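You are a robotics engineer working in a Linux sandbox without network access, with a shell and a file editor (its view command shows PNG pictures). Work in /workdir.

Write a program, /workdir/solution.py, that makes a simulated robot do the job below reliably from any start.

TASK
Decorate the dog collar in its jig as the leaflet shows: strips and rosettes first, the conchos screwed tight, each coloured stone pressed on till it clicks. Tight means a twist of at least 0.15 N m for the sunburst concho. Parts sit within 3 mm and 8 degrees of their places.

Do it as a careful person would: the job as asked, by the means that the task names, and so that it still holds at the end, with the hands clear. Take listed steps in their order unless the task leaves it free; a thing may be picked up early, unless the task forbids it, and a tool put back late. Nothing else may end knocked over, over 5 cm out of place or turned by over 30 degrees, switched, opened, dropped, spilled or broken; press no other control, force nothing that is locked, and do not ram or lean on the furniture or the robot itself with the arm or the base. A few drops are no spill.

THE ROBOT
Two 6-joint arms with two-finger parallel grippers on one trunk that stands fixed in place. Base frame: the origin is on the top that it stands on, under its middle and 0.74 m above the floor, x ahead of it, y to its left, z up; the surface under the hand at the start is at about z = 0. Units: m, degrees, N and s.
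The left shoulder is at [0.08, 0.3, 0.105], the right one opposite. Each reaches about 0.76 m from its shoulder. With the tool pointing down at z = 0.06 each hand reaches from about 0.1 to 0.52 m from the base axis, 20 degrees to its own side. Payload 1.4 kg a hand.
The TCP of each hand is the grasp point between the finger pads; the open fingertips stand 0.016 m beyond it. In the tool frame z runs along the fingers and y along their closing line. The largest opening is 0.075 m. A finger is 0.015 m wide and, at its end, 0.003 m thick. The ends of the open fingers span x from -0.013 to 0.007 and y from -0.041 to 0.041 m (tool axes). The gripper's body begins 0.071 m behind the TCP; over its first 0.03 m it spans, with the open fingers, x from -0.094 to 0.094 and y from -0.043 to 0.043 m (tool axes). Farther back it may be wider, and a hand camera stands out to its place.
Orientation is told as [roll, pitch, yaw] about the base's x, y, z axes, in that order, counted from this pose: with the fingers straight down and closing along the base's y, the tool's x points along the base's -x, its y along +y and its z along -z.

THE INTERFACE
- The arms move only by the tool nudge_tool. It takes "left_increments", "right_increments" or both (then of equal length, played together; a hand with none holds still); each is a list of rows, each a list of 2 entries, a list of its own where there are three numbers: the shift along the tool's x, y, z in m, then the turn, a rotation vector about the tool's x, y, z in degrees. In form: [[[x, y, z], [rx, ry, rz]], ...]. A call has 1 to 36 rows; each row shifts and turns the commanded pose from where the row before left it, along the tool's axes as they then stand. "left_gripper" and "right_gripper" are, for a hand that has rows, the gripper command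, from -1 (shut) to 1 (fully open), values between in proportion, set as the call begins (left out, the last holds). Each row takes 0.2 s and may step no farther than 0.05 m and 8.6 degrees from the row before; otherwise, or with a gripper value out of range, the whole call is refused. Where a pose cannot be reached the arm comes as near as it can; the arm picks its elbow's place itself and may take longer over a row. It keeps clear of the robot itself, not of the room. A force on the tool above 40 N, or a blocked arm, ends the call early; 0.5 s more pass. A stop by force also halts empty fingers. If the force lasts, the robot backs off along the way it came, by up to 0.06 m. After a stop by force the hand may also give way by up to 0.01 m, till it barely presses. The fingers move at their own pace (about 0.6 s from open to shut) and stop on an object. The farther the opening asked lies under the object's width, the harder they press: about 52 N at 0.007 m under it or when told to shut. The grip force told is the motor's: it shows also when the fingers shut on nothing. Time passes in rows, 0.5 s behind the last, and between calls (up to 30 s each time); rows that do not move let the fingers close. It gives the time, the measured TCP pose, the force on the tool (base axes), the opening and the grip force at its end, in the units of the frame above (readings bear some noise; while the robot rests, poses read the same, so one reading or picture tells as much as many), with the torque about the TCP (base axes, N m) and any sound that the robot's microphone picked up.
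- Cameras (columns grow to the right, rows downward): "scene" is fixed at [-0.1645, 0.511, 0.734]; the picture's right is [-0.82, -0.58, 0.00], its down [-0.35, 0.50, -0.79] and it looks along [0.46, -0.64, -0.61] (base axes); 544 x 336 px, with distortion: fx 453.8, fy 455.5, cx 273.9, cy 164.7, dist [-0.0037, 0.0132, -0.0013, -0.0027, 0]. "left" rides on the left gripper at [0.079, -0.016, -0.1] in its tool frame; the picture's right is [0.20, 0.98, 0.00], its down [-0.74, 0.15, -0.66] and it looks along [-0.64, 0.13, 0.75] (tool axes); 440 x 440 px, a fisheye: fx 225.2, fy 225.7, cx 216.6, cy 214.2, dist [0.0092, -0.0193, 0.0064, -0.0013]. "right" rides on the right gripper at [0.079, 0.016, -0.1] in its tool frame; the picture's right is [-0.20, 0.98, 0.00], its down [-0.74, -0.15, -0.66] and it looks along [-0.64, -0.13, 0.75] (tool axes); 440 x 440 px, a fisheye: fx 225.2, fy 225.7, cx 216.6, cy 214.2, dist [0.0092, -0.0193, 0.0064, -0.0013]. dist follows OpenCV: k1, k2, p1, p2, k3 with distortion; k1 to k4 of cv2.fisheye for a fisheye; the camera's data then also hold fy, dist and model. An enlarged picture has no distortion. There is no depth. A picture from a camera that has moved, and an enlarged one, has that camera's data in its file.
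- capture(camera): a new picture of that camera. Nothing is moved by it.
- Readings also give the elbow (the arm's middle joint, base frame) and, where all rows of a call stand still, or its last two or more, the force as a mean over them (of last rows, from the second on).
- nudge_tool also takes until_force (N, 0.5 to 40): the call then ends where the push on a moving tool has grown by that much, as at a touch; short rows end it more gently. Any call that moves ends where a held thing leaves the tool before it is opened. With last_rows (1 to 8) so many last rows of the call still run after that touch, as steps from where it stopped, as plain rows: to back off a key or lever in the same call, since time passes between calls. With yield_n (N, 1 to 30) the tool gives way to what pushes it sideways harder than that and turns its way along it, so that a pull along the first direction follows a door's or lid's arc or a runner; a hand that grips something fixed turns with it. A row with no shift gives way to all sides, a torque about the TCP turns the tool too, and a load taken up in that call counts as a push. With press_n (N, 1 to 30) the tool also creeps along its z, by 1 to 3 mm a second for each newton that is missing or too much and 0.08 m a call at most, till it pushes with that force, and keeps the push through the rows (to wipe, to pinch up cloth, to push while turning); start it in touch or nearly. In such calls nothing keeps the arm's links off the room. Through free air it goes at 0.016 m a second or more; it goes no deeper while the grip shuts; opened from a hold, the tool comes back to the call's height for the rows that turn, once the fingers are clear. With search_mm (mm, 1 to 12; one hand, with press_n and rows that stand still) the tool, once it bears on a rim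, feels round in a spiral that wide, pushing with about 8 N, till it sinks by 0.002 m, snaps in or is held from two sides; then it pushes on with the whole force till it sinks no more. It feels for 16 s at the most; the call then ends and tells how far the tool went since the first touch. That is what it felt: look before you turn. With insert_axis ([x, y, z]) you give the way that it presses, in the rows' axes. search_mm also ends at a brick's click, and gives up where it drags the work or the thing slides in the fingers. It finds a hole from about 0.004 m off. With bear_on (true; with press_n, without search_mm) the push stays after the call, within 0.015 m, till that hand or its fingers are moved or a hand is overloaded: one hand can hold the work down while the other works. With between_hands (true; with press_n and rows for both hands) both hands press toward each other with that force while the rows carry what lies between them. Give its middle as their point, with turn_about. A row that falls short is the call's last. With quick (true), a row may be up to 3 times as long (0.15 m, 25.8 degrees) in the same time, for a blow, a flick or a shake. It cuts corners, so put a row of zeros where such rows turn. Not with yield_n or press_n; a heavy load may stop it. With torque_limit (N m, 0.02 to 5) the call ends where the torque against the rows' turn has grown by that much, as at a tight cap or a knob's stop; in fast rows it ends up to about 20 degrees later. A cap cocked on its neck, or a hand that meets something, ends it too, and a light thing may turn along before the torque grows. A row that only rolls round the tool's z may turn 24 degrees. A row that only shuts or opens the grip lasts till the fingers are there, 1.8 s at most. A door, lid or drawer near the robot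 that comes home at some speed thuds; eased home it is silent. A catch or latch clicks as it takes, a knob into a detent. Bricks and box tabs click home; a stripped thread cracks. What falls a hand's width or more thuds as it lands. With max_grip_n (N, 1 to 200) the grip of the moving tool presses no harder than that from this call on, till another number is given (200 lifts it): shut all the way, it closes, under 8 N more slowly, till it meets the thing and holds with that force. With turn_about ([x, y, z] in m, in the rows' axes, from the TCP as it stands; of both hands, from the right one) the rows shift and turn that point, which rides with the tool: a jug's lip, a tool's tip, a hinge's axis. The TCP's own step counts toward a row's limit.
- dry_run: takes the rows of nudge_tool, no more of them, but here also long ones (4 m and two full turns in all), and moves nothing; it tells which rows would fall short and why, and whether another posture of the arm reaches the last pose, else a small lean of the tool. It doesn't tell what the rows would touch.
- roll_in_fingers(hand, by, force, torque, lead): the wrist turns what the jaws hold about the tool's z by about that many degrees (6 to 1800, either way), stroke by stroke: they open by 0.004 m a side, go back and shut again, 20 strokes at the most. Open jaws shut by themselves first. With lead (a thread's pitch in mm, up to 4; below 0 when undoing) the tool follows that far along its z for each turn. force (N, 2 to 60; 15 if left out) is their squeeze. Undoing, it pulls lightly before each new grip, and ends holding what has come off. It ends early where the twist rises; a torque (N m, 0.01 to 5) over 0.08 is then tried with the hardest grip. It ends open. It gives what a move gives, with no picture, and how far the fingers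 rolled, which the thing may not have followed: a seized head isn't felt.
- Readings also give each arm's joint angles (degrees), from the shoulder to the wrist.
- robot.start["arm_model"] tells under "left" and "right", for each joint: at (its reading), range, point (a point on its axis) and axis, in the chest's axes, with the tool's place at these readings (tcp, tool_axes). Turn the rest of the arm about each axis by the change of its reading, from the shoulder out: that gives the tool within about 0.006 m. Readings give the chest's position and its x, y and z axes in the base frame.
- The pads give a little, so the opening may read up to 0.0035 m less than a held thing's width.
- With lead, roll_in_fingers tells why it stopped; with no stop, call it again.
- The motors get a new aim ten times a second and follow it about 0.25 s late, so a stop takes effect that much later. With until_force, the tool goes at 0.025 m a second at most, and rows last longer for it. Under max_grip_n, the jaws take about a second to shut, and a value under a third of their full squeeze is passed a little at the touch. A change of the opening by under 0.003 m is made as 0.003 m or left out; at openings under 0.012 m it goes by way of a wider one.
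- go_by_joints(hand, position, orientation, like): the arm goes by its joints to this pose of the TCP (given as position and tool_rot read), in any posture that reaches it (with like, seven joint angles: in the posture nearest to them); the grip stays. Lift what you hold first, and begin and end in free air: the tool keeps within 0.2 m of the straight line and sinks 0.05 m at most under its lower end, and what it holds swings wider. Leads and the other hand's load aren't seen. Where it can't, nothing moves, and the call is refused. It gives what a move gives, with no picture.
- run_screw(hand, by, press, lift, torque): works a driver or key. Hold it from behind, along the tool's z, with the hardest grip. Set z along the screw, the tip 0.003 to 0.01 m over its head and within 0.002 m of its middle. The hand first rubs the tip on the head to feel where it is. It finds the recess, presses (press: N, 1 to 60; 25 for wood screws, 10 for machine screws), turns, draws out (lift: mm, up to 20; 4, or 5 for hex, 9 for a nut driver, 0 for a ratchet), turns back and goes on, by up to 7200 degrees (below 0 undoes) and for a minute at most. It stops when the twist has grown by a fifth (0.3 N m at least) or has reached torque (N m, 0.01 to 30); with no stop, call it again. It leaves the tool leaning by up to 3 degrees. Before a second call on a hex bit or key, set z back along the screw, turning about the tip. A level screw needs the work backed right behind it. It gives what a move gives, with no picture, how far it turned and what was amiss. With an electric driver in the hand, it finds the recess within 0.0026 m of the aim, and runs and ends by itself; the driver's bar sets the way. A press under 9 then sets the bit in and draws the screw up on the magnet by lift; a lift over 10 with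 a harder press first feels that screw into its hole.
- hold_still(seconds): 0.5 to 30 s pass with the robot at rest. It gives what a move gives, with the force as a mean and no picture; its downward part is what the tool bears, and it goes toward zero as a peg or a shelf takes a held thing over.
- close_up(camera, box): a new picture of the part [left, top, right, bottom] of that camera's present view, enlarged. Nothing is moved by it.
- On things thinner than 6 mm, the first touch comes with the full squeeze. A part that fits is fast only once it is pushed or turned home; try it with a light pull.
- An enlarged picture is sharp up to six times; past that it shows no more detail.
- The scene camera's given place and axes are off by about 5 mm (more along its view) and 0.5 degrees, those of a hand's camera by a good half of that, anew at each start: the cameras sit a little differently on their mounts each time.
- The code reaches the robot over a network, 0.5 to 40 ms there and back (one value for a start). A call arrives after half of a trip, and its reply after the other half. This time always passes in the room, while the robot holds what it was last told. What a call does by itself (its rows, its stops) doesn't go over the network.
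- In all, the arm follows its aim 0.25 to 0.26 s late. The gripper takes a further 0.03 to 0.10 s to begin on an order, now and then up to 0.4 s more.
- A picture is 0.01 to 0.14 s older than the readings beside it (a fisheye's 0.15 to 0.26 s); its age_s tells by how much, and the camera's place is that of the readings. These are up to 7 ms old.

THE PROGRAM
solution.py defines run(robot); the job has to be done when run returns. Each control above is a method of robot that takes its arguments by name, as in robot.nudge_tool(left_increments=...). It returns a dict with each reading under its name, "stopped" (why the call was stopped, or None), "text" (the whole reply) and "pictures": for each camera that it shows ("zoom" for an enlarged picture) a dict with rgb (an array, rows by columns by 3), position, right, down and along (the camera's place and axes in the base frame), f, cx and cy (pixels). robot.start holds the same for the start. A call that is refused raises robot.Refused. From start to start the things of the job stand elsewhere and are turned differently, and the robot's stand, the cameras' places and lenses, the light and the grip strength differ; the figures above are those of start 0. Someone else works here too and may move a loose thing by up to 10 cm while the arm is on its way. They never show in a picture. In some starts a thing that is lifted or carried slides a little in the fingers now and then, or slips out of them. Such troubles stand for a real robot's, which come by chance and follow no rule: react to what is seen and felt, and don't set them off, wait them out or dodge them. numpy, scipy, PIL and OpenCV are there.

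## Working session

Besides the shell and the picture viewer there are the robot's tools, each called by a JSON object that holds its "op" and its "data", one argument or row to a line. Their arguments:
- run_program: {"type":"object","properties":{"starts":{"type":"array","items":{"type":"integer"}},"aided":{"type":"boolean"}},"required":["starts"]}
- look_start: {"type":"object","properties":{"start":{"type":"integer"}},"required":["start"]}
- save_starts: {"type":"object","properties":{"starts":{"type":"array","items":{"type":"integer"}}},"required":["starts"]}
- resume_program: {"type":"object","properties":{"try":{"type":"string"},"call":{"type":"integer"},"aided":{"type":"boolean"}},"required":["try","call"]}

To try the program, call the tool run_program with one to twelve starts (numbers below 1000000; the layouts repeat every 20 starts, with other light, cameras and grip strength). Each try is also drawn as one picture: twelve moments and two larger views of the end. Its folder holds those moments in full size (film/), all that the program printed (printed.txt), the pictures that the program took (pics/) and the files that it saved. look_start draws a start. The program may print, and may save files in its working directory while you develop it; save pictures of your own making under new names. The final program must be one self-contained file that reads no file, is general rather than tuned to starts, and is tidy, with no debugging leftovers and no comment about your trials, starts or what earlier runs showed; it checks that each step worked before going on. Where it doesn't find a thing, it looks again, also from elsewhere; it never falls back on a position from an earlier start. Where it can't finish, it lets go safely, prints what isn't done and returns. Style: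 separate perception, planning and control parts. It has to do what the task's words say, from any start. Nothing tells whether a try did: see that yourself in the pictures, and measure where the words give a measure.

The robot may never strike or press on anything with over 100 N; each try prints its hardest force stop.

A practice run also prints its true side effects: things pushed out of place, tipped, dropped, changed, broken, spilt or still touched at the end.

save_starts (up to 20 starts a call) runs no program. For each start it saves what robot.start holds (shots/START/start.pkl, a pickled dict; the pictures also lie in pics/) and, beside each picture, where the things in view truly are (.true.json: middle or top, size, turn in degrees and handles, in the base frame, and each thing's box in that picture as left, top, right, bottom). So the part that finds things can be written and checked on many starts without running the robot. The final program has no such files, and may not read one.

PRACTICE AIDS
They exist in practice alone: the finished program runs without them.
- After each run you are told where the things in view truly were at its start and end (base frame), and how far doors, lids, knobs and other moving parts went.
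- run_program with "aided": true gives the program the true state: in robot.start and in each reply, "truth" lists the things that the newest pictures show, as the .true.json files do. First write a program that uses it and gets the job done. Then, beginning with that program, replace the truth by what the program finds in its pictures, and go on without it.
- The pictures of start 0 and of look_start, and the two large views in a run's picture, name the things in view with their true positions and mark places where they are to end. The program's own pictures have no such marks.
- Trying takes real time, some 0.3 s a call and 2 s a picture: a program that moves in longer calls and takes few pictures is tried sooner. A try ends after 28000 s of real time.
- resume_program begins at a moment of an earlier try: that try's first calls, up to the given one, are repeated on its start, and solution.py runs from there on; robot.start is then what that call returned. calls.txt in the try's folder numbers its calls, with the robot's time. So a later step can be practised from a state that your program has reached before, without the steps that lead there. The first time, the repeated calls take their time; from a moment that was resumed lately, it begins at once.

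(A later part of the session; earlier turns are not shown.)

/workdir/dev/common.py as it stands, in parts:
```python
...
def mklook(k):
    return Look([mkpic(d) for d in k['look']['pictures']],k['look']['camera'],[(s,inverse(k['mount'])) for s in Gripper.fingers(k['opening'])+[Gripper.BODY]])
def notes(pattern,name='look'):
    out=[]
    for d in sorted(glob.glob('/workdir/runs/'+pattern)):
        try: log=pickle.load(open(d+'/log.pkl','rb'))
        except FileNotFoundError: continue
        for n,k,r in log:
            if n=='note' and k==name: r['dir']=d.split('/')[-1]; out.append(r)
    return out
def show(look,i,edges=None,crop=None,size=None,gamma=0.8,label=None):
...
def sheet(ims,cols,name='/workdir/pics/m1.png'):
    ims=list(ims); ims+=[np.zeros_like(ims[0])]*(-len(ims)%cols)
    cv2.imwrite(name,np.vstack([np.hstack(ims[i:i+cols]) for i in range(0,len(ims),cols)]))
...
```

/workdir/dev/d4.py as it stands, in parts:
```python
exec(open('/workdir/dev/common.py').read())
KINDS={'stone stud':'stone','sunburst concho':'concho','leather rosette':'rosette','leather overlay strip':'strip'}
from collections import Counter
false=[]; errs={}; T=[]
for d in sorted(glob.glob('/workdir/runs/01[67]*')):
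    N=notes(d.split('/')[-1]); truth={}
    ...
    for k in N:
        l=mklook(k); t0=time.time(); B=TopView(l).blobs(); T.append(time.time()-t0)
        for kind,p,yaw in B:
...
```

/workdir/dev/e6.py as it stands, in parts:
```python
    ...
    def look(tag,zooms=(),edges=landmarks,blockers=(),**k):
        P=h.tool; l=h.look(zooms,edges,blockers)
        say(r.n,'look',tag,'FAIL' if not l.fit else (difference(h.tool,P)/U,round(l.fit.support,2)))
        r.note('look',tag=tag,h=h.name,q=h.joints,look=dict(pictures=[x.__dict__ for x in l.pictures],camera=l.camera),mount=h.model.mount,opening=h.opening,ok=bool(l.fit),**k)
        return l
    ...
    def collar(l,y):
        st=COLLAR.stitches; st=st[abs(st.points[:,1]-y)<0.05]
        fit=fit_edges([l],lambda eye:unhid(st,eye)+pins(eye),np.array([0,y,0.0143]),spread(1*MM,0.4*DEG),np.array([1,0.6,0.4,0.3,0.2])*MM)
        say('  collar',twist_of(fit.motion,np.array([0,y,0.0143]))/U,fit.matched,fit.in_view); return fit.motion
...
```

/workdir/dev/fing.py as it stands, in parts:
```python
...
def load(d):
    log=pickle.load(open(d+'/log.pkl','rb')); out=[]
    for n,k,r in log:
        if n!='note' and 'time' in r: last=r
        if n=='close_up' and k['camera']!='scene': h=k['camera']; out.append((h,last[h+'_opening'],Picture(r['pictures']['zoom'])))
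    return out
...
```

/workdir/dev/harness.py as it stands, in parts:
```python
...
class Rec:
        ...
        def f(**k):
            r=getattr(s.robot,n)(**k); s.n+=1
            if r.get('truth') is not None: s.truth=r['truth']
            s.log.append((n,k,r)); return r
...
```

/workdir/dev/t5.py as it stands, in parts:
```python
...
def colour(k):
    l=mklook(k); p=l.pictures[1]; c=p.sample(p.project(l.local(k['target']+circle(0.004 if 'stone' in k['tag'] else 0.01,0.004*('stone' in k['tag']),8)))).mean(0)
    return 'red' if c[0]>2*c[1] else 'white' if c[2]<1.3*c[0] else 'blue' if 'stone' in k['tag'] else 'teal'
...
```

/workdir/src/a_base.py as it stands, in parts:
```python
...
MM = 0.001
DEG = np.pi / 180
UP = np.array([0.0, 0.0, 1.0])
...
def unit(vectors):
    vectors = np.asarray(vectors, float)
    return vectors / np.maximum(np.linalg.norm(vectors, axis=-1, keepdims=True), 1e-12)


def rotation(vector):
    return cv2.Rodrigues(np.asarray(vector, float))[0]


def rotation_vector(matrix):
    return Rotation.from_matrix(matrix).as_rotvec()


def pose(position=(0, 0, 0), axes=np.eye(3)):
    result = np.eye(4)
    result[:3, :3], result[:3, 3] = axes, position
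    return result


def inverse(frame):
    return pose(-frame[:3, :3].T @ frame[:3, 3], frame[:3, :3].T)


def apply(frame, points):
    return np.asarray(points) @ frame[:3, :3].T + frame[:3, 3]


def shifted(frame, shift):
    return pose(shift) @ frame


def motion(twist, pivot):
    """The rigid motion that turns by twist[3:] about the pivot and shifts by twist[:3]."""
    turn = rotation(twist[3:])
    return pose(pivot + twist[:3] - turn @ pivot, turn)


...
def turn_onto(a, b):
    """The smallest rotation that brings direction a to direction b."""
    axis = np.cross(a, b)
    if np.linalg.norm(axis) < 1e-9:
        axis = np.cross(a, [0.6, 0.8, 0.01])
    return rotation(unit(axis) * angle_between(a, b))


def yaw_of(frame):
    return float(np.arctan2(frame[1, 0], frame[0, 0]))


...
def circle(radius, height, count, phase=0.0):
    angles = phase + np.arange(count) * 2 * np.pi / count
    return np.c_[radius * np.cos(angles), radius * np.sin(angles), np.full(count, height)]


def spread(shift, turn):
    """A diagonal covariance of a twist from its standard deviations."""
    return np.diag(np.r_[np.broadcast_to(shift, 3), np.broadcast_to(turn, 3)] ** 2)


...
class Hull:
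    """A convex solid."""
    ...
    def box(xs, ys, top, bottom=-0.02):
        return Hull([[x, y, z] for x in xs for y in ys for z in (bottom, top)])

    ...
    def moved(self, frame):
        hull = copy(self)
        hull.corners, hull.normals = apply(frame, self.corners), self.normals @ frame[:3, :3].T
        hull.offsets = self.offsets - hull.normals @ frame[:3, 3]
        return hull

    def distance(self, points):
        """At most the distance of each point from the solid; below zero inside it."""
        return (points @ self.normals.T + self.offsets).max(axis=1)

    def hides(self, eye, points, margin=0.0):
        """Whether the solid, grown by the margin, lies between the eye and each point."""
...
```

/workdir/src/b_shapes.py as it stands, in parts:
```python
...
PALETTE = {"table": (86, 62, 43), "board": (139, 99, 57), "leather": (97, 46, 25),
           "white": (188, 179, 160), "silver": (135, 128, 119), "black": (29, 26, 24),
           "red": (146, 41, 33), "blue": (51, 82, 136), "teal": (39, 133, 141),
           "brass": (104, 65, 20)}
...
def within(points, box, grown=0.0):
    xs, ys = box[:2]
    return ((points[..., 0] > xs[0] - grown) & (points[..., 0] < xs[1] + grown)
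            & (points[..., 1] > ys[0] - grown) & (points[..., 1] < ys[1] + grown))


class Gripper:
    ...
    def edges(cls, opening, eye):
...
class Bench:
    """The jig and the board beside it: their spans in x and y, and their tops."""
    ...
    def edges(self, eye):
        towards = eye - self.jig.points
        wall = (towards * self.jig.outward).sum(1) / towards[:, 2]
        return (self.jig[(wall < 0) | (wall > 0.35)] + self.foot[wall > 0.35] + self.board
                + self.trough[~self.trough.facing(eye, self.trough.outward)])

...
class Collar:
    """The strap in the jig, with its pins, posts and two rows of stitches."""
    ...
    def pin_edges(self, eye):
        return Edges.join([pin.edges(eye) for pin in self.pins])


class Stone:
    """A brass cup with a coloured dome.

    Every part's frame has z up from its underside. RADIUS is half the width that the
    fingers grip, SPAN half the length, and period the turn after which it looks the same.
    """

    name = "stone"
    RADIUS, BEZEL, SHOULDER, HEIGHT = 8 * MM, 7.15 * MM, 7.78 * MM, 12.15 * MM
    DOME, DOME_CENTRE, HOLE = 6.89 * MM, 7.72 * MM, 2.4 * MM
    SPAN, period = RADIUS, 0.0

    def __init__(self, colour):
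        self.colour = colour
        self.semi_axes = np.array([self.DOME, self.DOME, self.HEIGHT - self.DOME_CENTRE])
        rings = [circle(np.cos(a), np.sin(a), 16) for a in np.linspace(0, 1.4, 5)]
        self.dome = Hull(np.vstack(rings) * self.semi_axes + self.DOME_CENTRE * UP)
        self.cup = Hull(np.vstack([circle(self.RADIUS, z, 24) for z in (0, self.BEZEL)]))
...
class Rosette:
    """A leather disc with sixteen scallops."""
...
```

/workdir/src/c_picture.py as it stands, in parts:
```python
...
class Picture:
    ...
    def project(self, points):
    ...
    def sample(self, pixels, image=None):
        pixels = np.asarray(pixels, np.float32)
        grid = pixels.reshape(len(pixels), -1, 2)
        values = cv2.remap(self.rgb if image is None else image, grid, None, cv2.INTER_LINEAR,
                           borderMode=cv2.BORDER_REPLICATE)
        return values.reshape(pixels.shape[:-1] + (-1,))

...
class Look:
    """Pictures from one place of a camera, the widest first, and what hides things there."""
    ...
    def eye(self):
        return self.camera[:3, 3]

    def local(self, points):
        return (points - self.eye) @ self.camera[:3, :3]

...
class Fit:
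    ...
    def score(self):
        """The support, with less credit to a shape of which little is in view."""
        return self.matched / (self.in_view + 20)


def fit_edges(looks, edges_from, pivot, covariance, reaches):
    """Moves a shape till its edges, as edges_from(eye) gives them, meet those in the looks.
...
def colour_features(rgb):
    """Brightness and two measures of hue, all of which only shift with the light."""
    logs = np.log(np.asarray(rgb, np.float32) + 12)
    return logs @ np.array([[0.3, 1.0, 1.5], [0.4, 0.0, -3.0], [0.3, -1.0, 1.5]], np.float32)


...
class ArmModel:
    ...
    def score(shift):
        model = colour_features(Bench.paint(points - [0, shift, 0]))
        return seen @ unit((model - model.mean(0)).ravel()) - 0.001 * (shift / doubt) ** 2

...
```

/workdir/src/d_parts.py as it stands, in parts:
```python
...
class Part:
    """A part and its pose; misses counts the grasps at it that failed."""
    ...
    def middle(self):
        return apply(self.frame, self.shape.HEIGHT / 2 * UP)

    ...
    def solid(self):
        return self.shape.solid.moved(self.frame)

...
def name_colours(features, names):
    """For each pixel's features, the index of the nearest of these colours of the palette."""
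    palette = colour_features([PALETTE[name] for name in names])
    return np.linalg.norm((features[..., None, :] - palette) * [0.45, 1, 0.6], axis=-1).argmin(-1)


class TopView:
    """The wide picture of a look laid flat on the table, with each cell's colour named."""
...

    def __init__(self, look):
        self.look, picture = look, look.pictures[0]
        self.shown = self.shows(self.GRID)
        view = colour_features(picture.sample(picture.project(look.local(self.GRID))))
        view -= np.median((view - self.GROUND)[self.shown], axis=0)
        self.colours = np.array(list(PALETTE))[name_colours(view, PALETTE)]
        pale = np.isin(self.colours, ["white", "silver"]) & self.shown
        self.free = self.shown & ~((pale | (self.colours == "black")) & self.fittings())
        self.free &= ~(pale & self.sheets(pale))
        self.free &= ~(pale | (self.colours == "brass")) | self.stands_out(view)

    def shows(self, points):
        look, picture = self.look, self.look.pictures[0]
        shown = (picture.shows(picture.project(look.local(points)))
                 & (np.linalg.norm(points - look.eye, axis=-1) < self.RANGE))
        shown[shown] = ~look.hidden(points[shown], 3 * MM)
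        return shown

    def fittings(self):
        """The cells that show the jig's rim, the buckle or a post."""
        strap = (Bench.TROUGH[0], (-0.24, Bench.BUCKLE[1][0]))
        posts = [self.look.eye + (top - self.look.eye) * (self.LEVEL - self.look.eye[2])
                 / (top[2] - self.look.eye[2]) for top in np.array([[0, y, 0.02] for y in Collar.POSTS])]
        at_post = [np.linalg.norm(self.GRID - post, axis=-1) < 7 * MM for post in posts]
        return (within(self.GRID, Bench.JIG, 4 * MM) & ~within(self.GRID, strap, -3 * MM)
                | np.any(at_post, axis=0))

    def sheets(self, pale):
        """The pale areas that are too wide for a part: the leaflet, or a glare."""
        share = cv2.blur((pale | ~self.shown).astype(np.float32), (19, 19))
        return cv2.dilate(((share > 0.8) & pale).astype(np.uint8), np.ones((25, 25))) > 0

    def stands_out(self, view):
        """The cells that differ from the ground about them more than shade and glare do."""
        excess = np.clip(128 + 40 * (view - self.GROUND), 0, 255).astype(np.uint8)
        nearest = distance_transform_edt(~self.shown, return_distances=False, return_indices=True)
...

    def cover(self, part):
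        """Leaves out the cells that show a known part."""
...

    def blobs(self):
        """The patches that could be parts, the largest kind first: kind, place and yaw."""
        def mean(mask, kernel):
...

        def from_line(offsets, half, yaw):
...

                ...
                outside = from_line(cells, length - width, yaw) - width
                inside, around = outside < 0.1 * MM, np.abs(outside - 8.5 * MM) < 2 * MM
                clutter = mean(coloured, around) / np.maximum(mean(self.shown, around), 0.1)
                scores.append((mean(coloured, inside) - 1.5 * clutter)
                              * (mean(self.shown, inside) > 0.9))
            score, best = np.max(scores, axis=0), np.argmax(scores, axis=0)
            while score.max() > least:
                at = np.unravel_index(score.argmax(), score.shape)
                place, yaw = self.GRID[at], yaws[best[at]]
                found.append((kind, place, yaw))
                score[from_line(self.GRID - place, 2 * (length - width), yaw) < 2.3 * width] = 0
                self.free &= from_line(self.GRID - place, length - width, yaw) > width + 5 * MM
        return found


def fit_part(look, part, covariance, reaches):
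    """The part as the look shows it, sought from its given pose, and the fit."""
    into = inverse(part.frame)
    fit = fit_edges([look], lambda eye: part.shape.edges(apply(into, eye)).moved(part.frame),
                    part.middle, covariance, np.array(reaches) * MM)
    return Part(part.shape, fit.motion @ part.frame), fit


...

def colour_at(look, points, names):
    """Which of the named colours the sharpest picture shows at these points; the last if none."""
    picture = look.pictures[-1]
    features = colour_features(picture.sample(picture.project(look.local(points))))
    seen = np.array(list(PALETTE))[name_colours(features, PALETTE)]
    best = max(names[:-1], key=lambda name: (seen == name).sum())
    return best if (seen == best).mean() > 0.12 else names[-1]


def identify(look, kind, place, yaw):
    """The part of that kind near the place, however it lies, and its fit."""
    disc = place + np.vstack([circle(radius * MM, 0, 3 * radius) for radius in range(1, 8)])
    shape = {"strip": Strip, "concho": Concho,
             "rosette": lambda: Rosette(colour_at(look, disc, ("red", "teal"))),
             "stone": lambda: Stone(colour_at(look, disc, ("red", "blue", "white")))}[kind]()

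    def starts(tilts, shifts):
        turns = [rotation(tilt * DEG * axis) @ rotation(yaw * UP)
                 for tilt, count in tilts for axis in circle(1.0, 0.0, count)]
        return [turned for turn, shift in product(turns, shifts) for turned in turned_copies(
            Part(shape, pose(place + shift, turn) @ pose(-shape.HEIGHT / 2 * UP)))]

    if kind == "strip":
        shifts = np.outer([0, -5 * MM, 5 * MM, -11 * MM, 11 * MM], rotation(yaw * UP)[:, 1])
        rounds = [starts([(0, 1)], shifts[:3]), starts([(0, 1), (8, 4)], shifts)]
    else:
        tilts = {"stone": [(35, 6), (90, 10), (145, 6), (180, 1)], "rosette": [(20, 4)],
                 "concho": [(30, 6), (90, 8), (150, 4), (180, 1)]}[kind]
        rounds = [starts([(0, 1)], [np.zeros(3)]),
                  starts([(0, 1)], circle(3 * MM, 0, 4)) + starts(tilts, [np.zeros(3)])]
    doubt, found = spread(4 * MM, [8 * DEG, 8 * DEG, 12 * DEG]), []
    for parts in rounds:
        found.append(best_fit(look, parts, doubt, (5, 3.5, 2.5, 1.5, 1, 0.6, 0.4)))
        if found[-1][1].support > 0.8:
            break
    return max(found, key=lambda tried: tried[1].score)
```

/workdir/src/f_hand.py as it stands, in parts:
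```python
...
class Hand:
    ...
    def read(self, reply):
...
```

View /workdir/pics/m1.png

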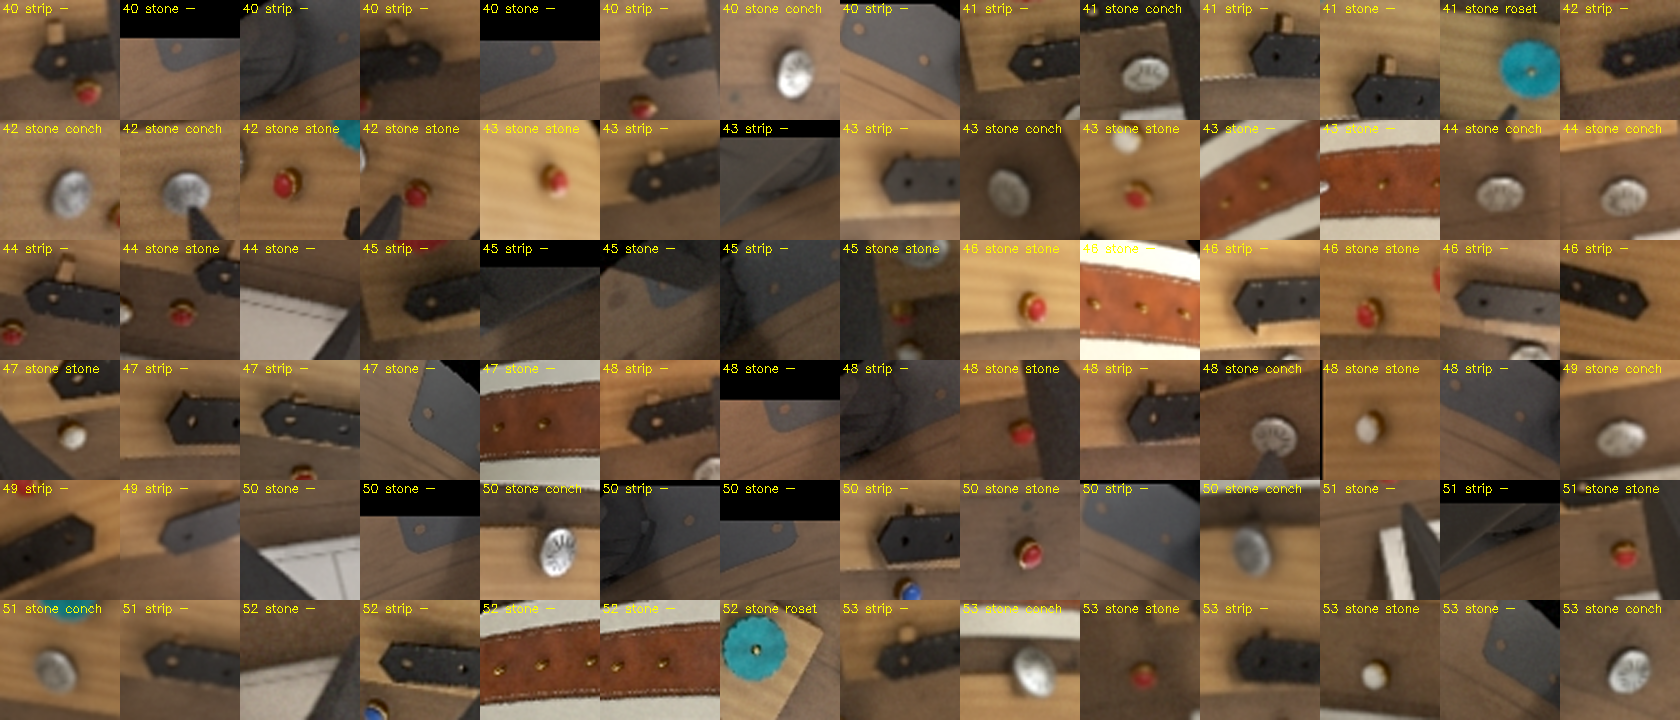

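View /workdir/pics/m2.png

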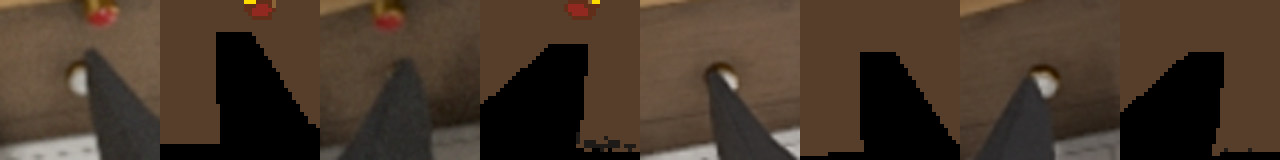

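```bash
cd /workdir && python3 - <<'EOF'
d=open('src/d_parts.py').read()
d=d.replace('''                place, yaw = self.GRID[at], yaws[best[at]]
                found.append((kind, place, yaw))
                score[from_line(self.GRID - place, 2 * (length - width), yaw) < 2.3 * width] = 0
                self.free &= from_line(self.GRID - place, length - width, yaw) > width + 5 * MM
''','''                place, yaw = self.GRID[at], yaws[best[at]]
                for _ in range(3):
                    patch = from_line(self.GRID - place, length - width, yaw) < width + 6 * MM
                    place = self.GRID[patch & coloured].mean(0)
                found.append((kind, place, yaw))
                score[from_line(self.GRID - place, 2 * (length - width), yaw) < 2.4 * width] = 0
                score[at] = 0
                self.free &= ~patch
''')
i=d.index('    def fittings'); j=d.index('    def sheets')
d=d[:i]+'''    def fittings(self):
        """The cells that show the jig's rim, the buckle, a pin or a post."""
        strap = (Bench.TROUGH[0], (-0.24, Bench.BUCKLE[1][0]))
        fixed = within(self.GRID, Bench.JIG, 4 * MM) & ~within(self.GRID, strap, -3 * MM)
        for y in Collar.PINS + Collar.POSTS:
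            ray = np.array([0, y, 0.019]) - self.look.eye
            cell = self.look.eye + ray * (self.LEVEL - self.look.eye[2]) / ray[2]
            fixed |= np.linalg.norm(self.GRID - cell, axis=-1) < 7 * MM
        return fixed

'''+d[j:]
d=d.replace('''        self.free = self.shown & ~((pale | (self.colours == "black")) & self.fittings())
        self.free &= ~(pale & self.sheets(pale))
        self.free &= ~(pale | (self.colours == "brass")) | self.stands_out(view)
''','''        gaudy = np.isin(self.colours, ["red", "blue", "teal"])
        self.free = (self.shown & (self.GRID[..., 0] > nearest_x) & (gaudy | ~self.fittings())
                     & ~(pale & self.sheets(pale))
                     & (gaudy | (self.colours == "black") | self.stands_out(view)))
''').replace("def __init__(self, look):","def __init__(self, look, nearest_x):")
open('src/d_parts.py','w').write(d)
EOF
sed -i 's/TopView(l)/TopView(l,0.11-org[0])/' dev/d4.py
cat > dev/d6.py <<'EOF'
exec(open('/workdir/dev/common.py').read())
KINDS={'stone stud':'stone','sunburst concho':'concho','leather rosette':'rosette','leather overlay strip':'strip'}
res=[]
for d in sorted(glob.glob('/workdir/runs/'+sys.argv[1])):
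    for k in notes(d.split('/')[-1]):
        if not k['zoomed']: continue
        l=mklook(k); org=k['org']; B=TopView(l,0.11-org[0]).blobs()
        for i,t in enumerate(k['zoomed']):
            c=np.array(t['centre'])-org; kind=KINDS[t['name']]
            b=[b for b in B if b[0]==kind and np.linalg.norm((b[1]-c)[:2])<(0.025 if kind=='strip' else 0.014)]
            if not b: continue
            li=Look([l.pictures[0],l.pictures[i+1]],l.camera,l.blockers); t0=time.time()
            part,fit=identify(li,*b[0]); e=part.middle-c; ray=unit(c-l.eye); al=e@ray
            res.append(dict(run=d[-2:],kind=kind,sup=fit.support,n=fit.in_view,along=al/MM,across=np.linalg.norm(e-al*ray)/MM,tilt=part.tilt/DEG,true=t['tilt'],t=time.time()-t0,col=part.shape.colour,
                im=show(li,1,part.shape.edges(apply(inverse(part.frame),l.eye)).moved(part.frame),crop=(c,part.shape.SPAN+0.006),size=160,label='%s %s %.2f %d/%d'%(d[-2:],part.shape.colour[:3],fit.support,part.tilt/DEG,t['tilt']))))
pickle.dump(res,open('/workdir/pics/d6_%s.pkl'%sys.argv[1][:3],'wb'))
EOF
cat > dev/d7.py <<'EOF'
exec(open('/workdir/dev/common.py').read())
res=pickle.load(open('/workdir/pics/d6_016.pkl','rb'))+pickle.load(open('/workdir/pics/d6_017.pkl','rb'))
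for kind in ('strip','rosette','concho','stone'):
    R=[r for r in res if r['kind']==kind]; f=lambda g:np.percentile([g(r) for r in R],[0,5,50,95,100])
    print(kind,len(R),'sup',f(lambda r:r['sup']),'along',f(lambda r:r['along']),'across',f(lambda r:r['across']),'tilt',f(lambda r:r['tilt']-r['true']),'t',np.mean([r['t'] for r in R]).round(2))
bad=[r for r in res if r['true']>10 or r['sup']<0.6 or r['across']>2 or abs(r['tilt']-r['true'])>12]
print(len(bad)); sheet([r['im'] for r in bad[:50]],10)
EOF
export OMP_NUM_THREADS=1 OPENBLAS_NUM_THREADS=1; (python3 dev/d6.py '016*' & python3 dev/d6.py '017*'; wait); python3 dev/d7.py
```

```text
strip 40 sup [0.81 0.89 0.96 0.99 0.99] along [-1.95 -1.25  0.2   1.41  1.52] across [0.11 0.24 0.62 1.15 1.48] tilt [-0.62 -0.31  0.52  0.93  1.06] t 0.12
rosette 60 sup [0.79 0.81 0.97 1.   1.  ] along [0.86 1.16 2.46 4.29 4.64] across [0.2  0.21 0.51 0.84 1.03] tilt [0.1  0.37 0.65 2.52 3.2 ] t 0.07
concho 52 sup [0.82 0.85 0.92 0.97 0.99] along [-3.27 -2.14 -0.55  1.64  2.88] across [0.05 0.2  0.88 1.69 1.91] tilt [-0.65  0.23  0.59  2.38  4.47] t 0.12
stone 96 sup [0.61 0.68 0.83 0.91 0.94] along [-9.31 -3.31  1.33  4.13  6.02] across [0.29 0.38 1.18 2.09 2.42] tilt [ -1.55   0.45   1.66   4.19 150.24] t 0.28
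18
```

View /workdir/pics/m1.png

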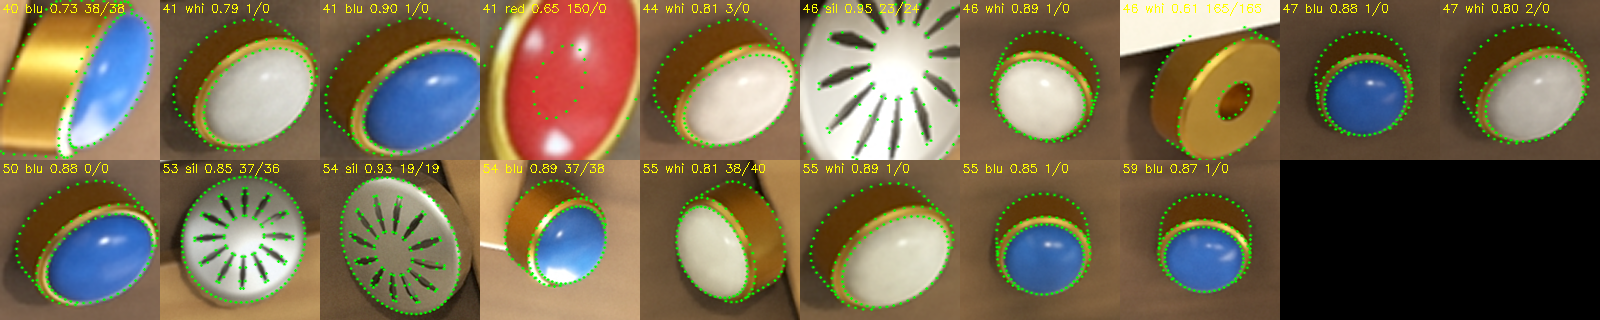

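```bash
cd /workdir && python3 - <<'EOF'
d=open('src/d_parts.py').read()
i=d.index('def fit_part')
d=d[:i]+'''def colour_at(look, points, names):
    """Which of the named colours the sharpest picture shows at these points; the last if none."""
    picture = look.pictures[-1]
    features = colour_features(picture.sample(picture.project(look.local(points))))
    seen = np.array(list(PALETTE))[name_colours(features, PALETTE)]
    best = max(names[:-1], key=lambda name: (seen == name).sum())
    return best if (seen == best).mean() > 0.15 else names[-1]


def face_fits(look, part):
    """Whether the face that a stone turns to the camera has the colour that it should have."""
    if part.shape.name != "stone":
        return True
    rise = unit(apply(inverse(part.frame), look.eye))[2]
    if rise < -0.4:
        base = apply(part.frame, circle(5 * MM, 0.0, 24))
        return colour_at(look, base, ("red", "blue", "white", "silver", "brass")) == "brass"
    dome = apply(part.frame, circle(3 * MM, 11.5 * MM, 24))
    return rise < 0.2 or colour_at(look, dome, Stone.COLOURS) == part.shape.colour


def fit_part(look, part, covariance, reaches):
    """The part as the look shows it, sought from its given pose, and the fit."""
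    into = inverse(part.frame)
    fit = fit_edges([look], lambda eye: part.shape.edges(apply(into, eye)).moved(part.frame),
                    part.middle, covariance, np.array(reaches) * MM)
    return Part(part.shape, fit.motion @ part.frame), fit


def best_fit(look, parts, covariance, reaches):
    """The best of the fits from these poses, and from the turns that their patterns ask for."""
    starts = [Part(part.shape, part.frame @ pose(axes=rotation(share * part.shape.period * UP)))
              for part in parts
              for share in ((0, -1 / 3, 1 / 3) if 0 < part.shape.period < np.pi else (0,))]
    return max((fit_part(look, start, covariance, reaches) for start in starts),
               key=lambda found: found[1].score * (1.0 if face_fits(look, found[0]) else 0.5))


def identify(look, kind, place, yaw):
    """The part of that kind near the place, however it lies; None if there is none."""
    disc = place + np.vstack([circle(radius * MM, 0, 3 * radius) for radius in range(1, 8)])
    shape = {"strip": Strip, "concho": Concho,
             "rosette": lambda: Rosette(colour_at(look, disc, ("red", "teal"))),
             "stone": lambda: Stone(colour_at(look, disc, Stone.COLOURS))}[kind]()

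    def starts(tilts, shifts):
        turns = [rotation(tilt * DEG * axis) @ rotation(yaw * UP)
                 for tilt, count in tilts for axis in circle(1.0, 0.0, count)]
        return [Part(shape, pose(place + shift, turn) @ pose(-shape.HEIGHT / 2 * UP))
                for turn, shift in product(turns, shifts)]

    if kind == "strip":
        shifts = np.outer([0, -5, 5, -11, 11, -17, 17], rotation(yaw * UP)[:, 1]) * MM
        rounds = [starts([(0, 1)], shifts[:3]), starts([(0, 1), (10, 4)], shifts)]
    else:
        tilts = {"stone": [(35, 6), (90, 10), (145, 6), (180, 1)], "rosette": [(20, 4)],
                 "concho": [(30, 6), (90, 8), (150, 4), (180, 1)]}[kind]
        rounds = [starts([(0, 1)], [np.zeros(3)]),
                  starts([(0, 1)], circle(3 * MM, 0, 4)) + starts(tilts, [np.zeros(3)])]
    doubt, best = spread(4 * MM, [8 * DEG, 8 * DEG, 12 * DEG]), []
    for parts in rounds:
        part, fit = best_fit(look, best + parts, doubt, (5, 3.5, 2.5, 1.5, 1, 0.6, 0.4))
        best = [part]
        if fit.support > 0.78 and face_fits(look, part):
            break
    identify.fit = fit
    return part if fit.score > 0.48 and face_fits(look, part) else None


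class Scene:
    """What is known to lie where: the loose parts, the collar and its filled seats."""

    TABLE = Hull.box((-1, 1), (-1, 1), 0.0)

    def __init__(self, nearest_x):
        self.nearest_x = nearest_x
        self.bench, self.collar = Bench(), Collar()
        self.collar_pose = np.eye(4)
        self.loose, self.filled = [], []

    def seated(self, seat):
        return Part(seat.shape, self.collar_pose @ pose([0, seat.y, seat.height]))

    def placed(self):
        return [self.seated(seat) for seat in self.filled]

    def floors(self):
        return [self.TABLE] + self.bench.floors

    def solids(self, without=None, pins=True):
        spikes = self.bench.spikes + [pin.solid.moved(self.collar_pose)
                                      for pin in self.collar.pins if pins]
        return self.floors() + spikes + [part.solid for part in self.loose + self.placed()
                                         if part is not without]

    def on_collar(self, edges, eye):
        """Edges of the collar at their place on the bench, but for those that parts hide."""
        edges = edges.moved(self.collar_pose)
        for part in self.placed():
            edges = edges[~part.solid.hides(eye, edges.points, 0.2 * MM)]
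        return edges

    def landmarks(self, eye):
        return self.bench.edges(eye) + self.on_collar(self.collar.pin_edges(eye), eye)

    def find_collar(self, look, y):
        """Notes how the collar, which is loose in the jig, lies about y."""
        stitches = self.collar.stitches[np.abs(self.collar.stitches.points[:, 1] - y) < 0.05]
        pivot = np.array([0, y, Collar.TOP])
        fits = [fit_edges([look], lambda eye: self.on_collar(
            stitches + self.collar.pin_edges(eye), eye), pivot,
            spread([1.5 * MM, 1.5 * MM, 1 * MM], 0.4 * DEG), np.array(reaches) * MM)
            for reaches in ((1, 0.6, 0.4, 0.3, 0.2), (3, 2, 1.2, 0.6, 0.4, 0.3, 0.2))]
        fit = max(fits, key=lambda fit: fit.matched)
        if fit.support > 0.3:
            self.collar_pose = fit.motion @ self.collar_pose
        return fit

    def rest(self, look, part):
        """The part, moved along the line of sight onto the thing that it lies on."""
        shape = part.shape
        rise = np.hypot(shape.RADIUS * part.frame[2, 0], shape.SPAN * part.frame[2, 1])
        flat = part.tilt < np.pi / 2 and rise < 1.5 * MM
        if flat:
            upright = rotation_vector(turn_onto(part.frame[:3, 2], UP))
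            part = Part(shape, motion(np.r_[0, 0, 0, upright], part.middle) @ part.frame)
        corners = part.solid.corners
        core = part.middle + 0.7 * (corners - part.middle)
        lowest = corners[corners[:, 2].argmin()]
        length = np.linspace(-1, 1, 21) * (shape.SPAN - shape.RADIUS)
        feet = apply(part.frame, np.outer(length, [0, 1, 0])) if flat else lowest[None]
        ray = (part.middle - look.eye) / (part.middle - look.eye)[2]

        def misfit(solid):
            shift = ray * (solid.top - lowest[2])
            afloat = max(0.0, solid.distance(feet + shift).min())
            sunk = max(0.0, *(-floor.distance(core + shift).min() for floor in self.floors()))
            return 2 * afloat + 2 * sunk + 0.3 * abs(shift[2])

        others = [solid for solid in self.solids() if solid.distance(part.middle[None])[0] > -1 * MM]
        under = min(others + [self.TABLE], key=misfit)
        if misfit(under) > 4 * MM:
            return part
        part = Part(shape, shifted(part.frame, ray * (under.top - lowest[2])))
        tilt = 0.2 * DEG if flat else 2 * DEG
        doubt = spread([1.5 * MM, 1.5 * MM, 0.05 * MM], [tilt, tilt, 3 * DEG])
        return fit_part(look, part, doubt, (1.5, 0.8, 0.5, 0.3, 0.2))[0]

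    def discover(self, look, kind, place, yaw):
        """Notes the part that the look's last picture shows at the place, if there is one."""
        alike = {"stone": ["concho"], "concho": ["stone"]}.get(kind, [])
        for name in [kind] + alike:
            part = identify(look, name, place, yaw)
            if part:
                self.loose = [other for other in self.loose if other.shape.name != name
                              or np.linalg.norm(other.middle - part.middle) > part.shape.RADIUS]
                self.loose.append(self.rest(look, part))
                return self.loose[-1]
        return None

    def refresh(self, look, part):
        """Finds a loose part anew in a look that enlarges it; forgets it if it is gone."""
        self.loose.remove(part)
        found, fit = fit_part(look, part, spread(3 * MM, 5 * DEG), (4, 2.5, 1.5, 1, 0.6, 0.4, 0.3))
        if fit.support > 0.7 and face_fits(look, found):
            self.loose.append(self.rest(look, found))
            found = self.loose[-1]
        else:
            found = self.discover(look, part.shape.name, part.middle, yaw_of(part.frame))
        if found:
            found.misses = part.misses
        return found

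    def update(self, look, enlarge):
        """Takes in a wide picture; enlarge(point, radius) adds a closer one to the look."""
        view = TopView(look, self.nearest_x)
        for part in self.placed():
            view.cover(part)
        blobs = view.blobs()
        beyond = np.array([2 * place - look.eye for _, place, _ in blobs]).reshape(-1, 3)
        for part in list(self.loose):
            missing = not part.solid.hides(look.eye, beyond, 1 * MM).any()
            if part in self.loose and missing and view.shows(part.solid.corners).all():
                self.refresh(enlarge(*part.close_up), part)
        for (kind, place, yaw), far in zip(blobs, beyond):
            if not any(part.solid.hides(look.eye, far[None], 3 * MM)[0] for part in self.loose):
                self.discover(enlarge(place, 0.065 if kind == "strip" else 0.03), kind, place, yaw)
'''
open('src/d_parts.py','w').write(d)
b=open('src/b_shapes.py').read()
b=b.replace('''    name = "stone"
''','''    name = "stone"
    COLOURS = ("red", "blue", "white")
''')
open('src/b_shapes.py','w').write(b)
EOF
cat > dev/d6.py <<'EOF'
exec(open('/workdir/dev/common.py').read())
KINDS={'stone stud':'stone','sunburst concho':'concho','leather rosette':'rosette','leather overlay strip':'strip'}
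res=[]; wrong=[]; rng=np.random.default_rng(0)
for d in sorted(glob.glob('/workdir/runs/'+sys.argv[1])):
    for k in notes(d.split('/')[-1]):
        if not k['zoomed']: continue
        l=mklook(k); org=k['org']; B=TopView(l,0.11-org[0]).blobs()
        for i,t in enumerate(k['zoomed']):
            c=np.array(t['centre'])-org; kind=KINDS[t['name']]
            b=[b for b in B if b[0]==kind and np.linalg.norm((b[1]-c)[:2])<(0.025 if kind=='strip' else 0.014)]
            if not b: continue
            li=Look([l.pictures[0],l.pictures[i+1]],l.camera,l.blockers); t0=time.time(); S=Scene(0)
            part=S.discover(li,*b[0]); fit=identify.fit
            if not part: print('none',d[-2:],kind,c,fit.score); continue
            e=part.middle-c; ray=unit(c-l.eye); al=e@ray
            def im(part,fit): return show(li,1,part.shape.edges(apply(inverse(part.frame),l.eye)).moved(part.frame),size=160,label='%s %s %.2f %d/%d'%(d[-2:],part.shape.colour[:3],fit.score,part.tilt/DEG,t['tilt']))
            res.append(dict(run=d[-2:],kind=kind,sup=fit.score,n=fit.in_view,along=e[2]/MM,across=np.linalg.norm(e[:2])/MM,tilt=part.tilt/DEG,true=t['tilt'],t=time.time()-t0,col=part.shape.colour,im=im(part,fit)))
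            if rng.random()<0.5:
                for other,p in [(o,b[0][1]) for o in ('stone','concho') if o!=kind]+[(rng.choice(['stone','concho']),b[0][1]+circle(part.shape.RADIUS+0.009,0,1,rng.random()*7)[0])]:
                    q=identify(li,other,p,0)
                    if q and q.shape.name==kind and np.linalg.norm(q.middle-c)<0.008: continue
                    wrong.append((other,kind,identify.fit.score,im(q,identify.fit) if q else None))
pickle.dump((res,wrong),open('/workdir/pics/d6_%s.pkl'%sys.argv[1][:3],'wb'))
EOF
cat > dev/d7.py <<'EOF'
exec(open('/workdir/dev/common.py').read())
A,B=[pickle.load(open('/workdir/pics/d6_%s.pkl'%n,'rb')) for n in('016','017')]; res=A[0]+B[0]; wrong=A[1]+B[1]
for kind in ('strip','rosette','concho','stone'):
    R=[r for r in res if r['kind']==kind]; f=lambda g:np.percentile([g(r) for r in R],[0,5,50,95,100])
    print(kind,len(R),'score',f(lambda r:r['sup']),'z',f(lambda r:r['along']),'xy',f(lambda r:r['across']),'tilt',f(lambda r:r['tilt']-r['true']),'t',np.mean([r['t'] for r in R]).round(2))
for kind in('stone','concho'): print('wrong',kind,np.percentile([w[2] for w in wrong if w[0]==kind],[50,90,97,100]))
bad=[r['im'] for r in res if r['sup']<0.55 or r['across']>3 or abs(r['along'])>2 or abs(r['tilt']-r['true'])>12]; W=[w[3] for w in wrong if w[3] is not None]
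print(len(bad),len(W)); sheet(bad[:20]+W[:20],10)
EOF
export OMP_NUM_THREADS=1 OPENBLAS_NUM_THREADS=1; (python3 dev/d6.py '016*' & python3 dev/d6.py '017*'; wait); python3 dev/d7.py
```

```text
strip 40 score [0.76 0.84 0.89 0.93 0.93] z [-0.52 -0.51 -0.48  0.22  0.38] xy [0.26 0.37 0.89 1.33 1.71] tilt [-0.46 -0.38  0.19  0.4   0.55] t 0.2
rosette 60 score [0.64 0.66 0.79 0.82 0.83] z [-8.5  -8.49 -0.51 -0.5  -0.5 ] xy [0.2  0.3  0.8  3.42 4.96] tilt [0.   0.01 0.04 0.12 0.18] t 0.12
concho 52 score [0.73 0.76 0.82 0.87 0.89] z [0.39 0.49 0.5  0.51 0.59] xy [0.05 0.24 0.75 1.78 2.19] tilt [-0.75  0.01  0.07  0.23  1.85] t 0.18
stone 96 score [0.48 0.59 0.7  0.78 0.8 ] z [-0.34  0.07  0.07  0.08  0.16] xy [0.2  0.39 1.29 2.59 3.09] tilt [-0.33  0.01  0.05  0.1   0.79] t 0.36
wrong stone [0.11 0.21 0.24 0.34]
wrong concho [0.15 0.28 0.49 0.6 ]
9 5
```

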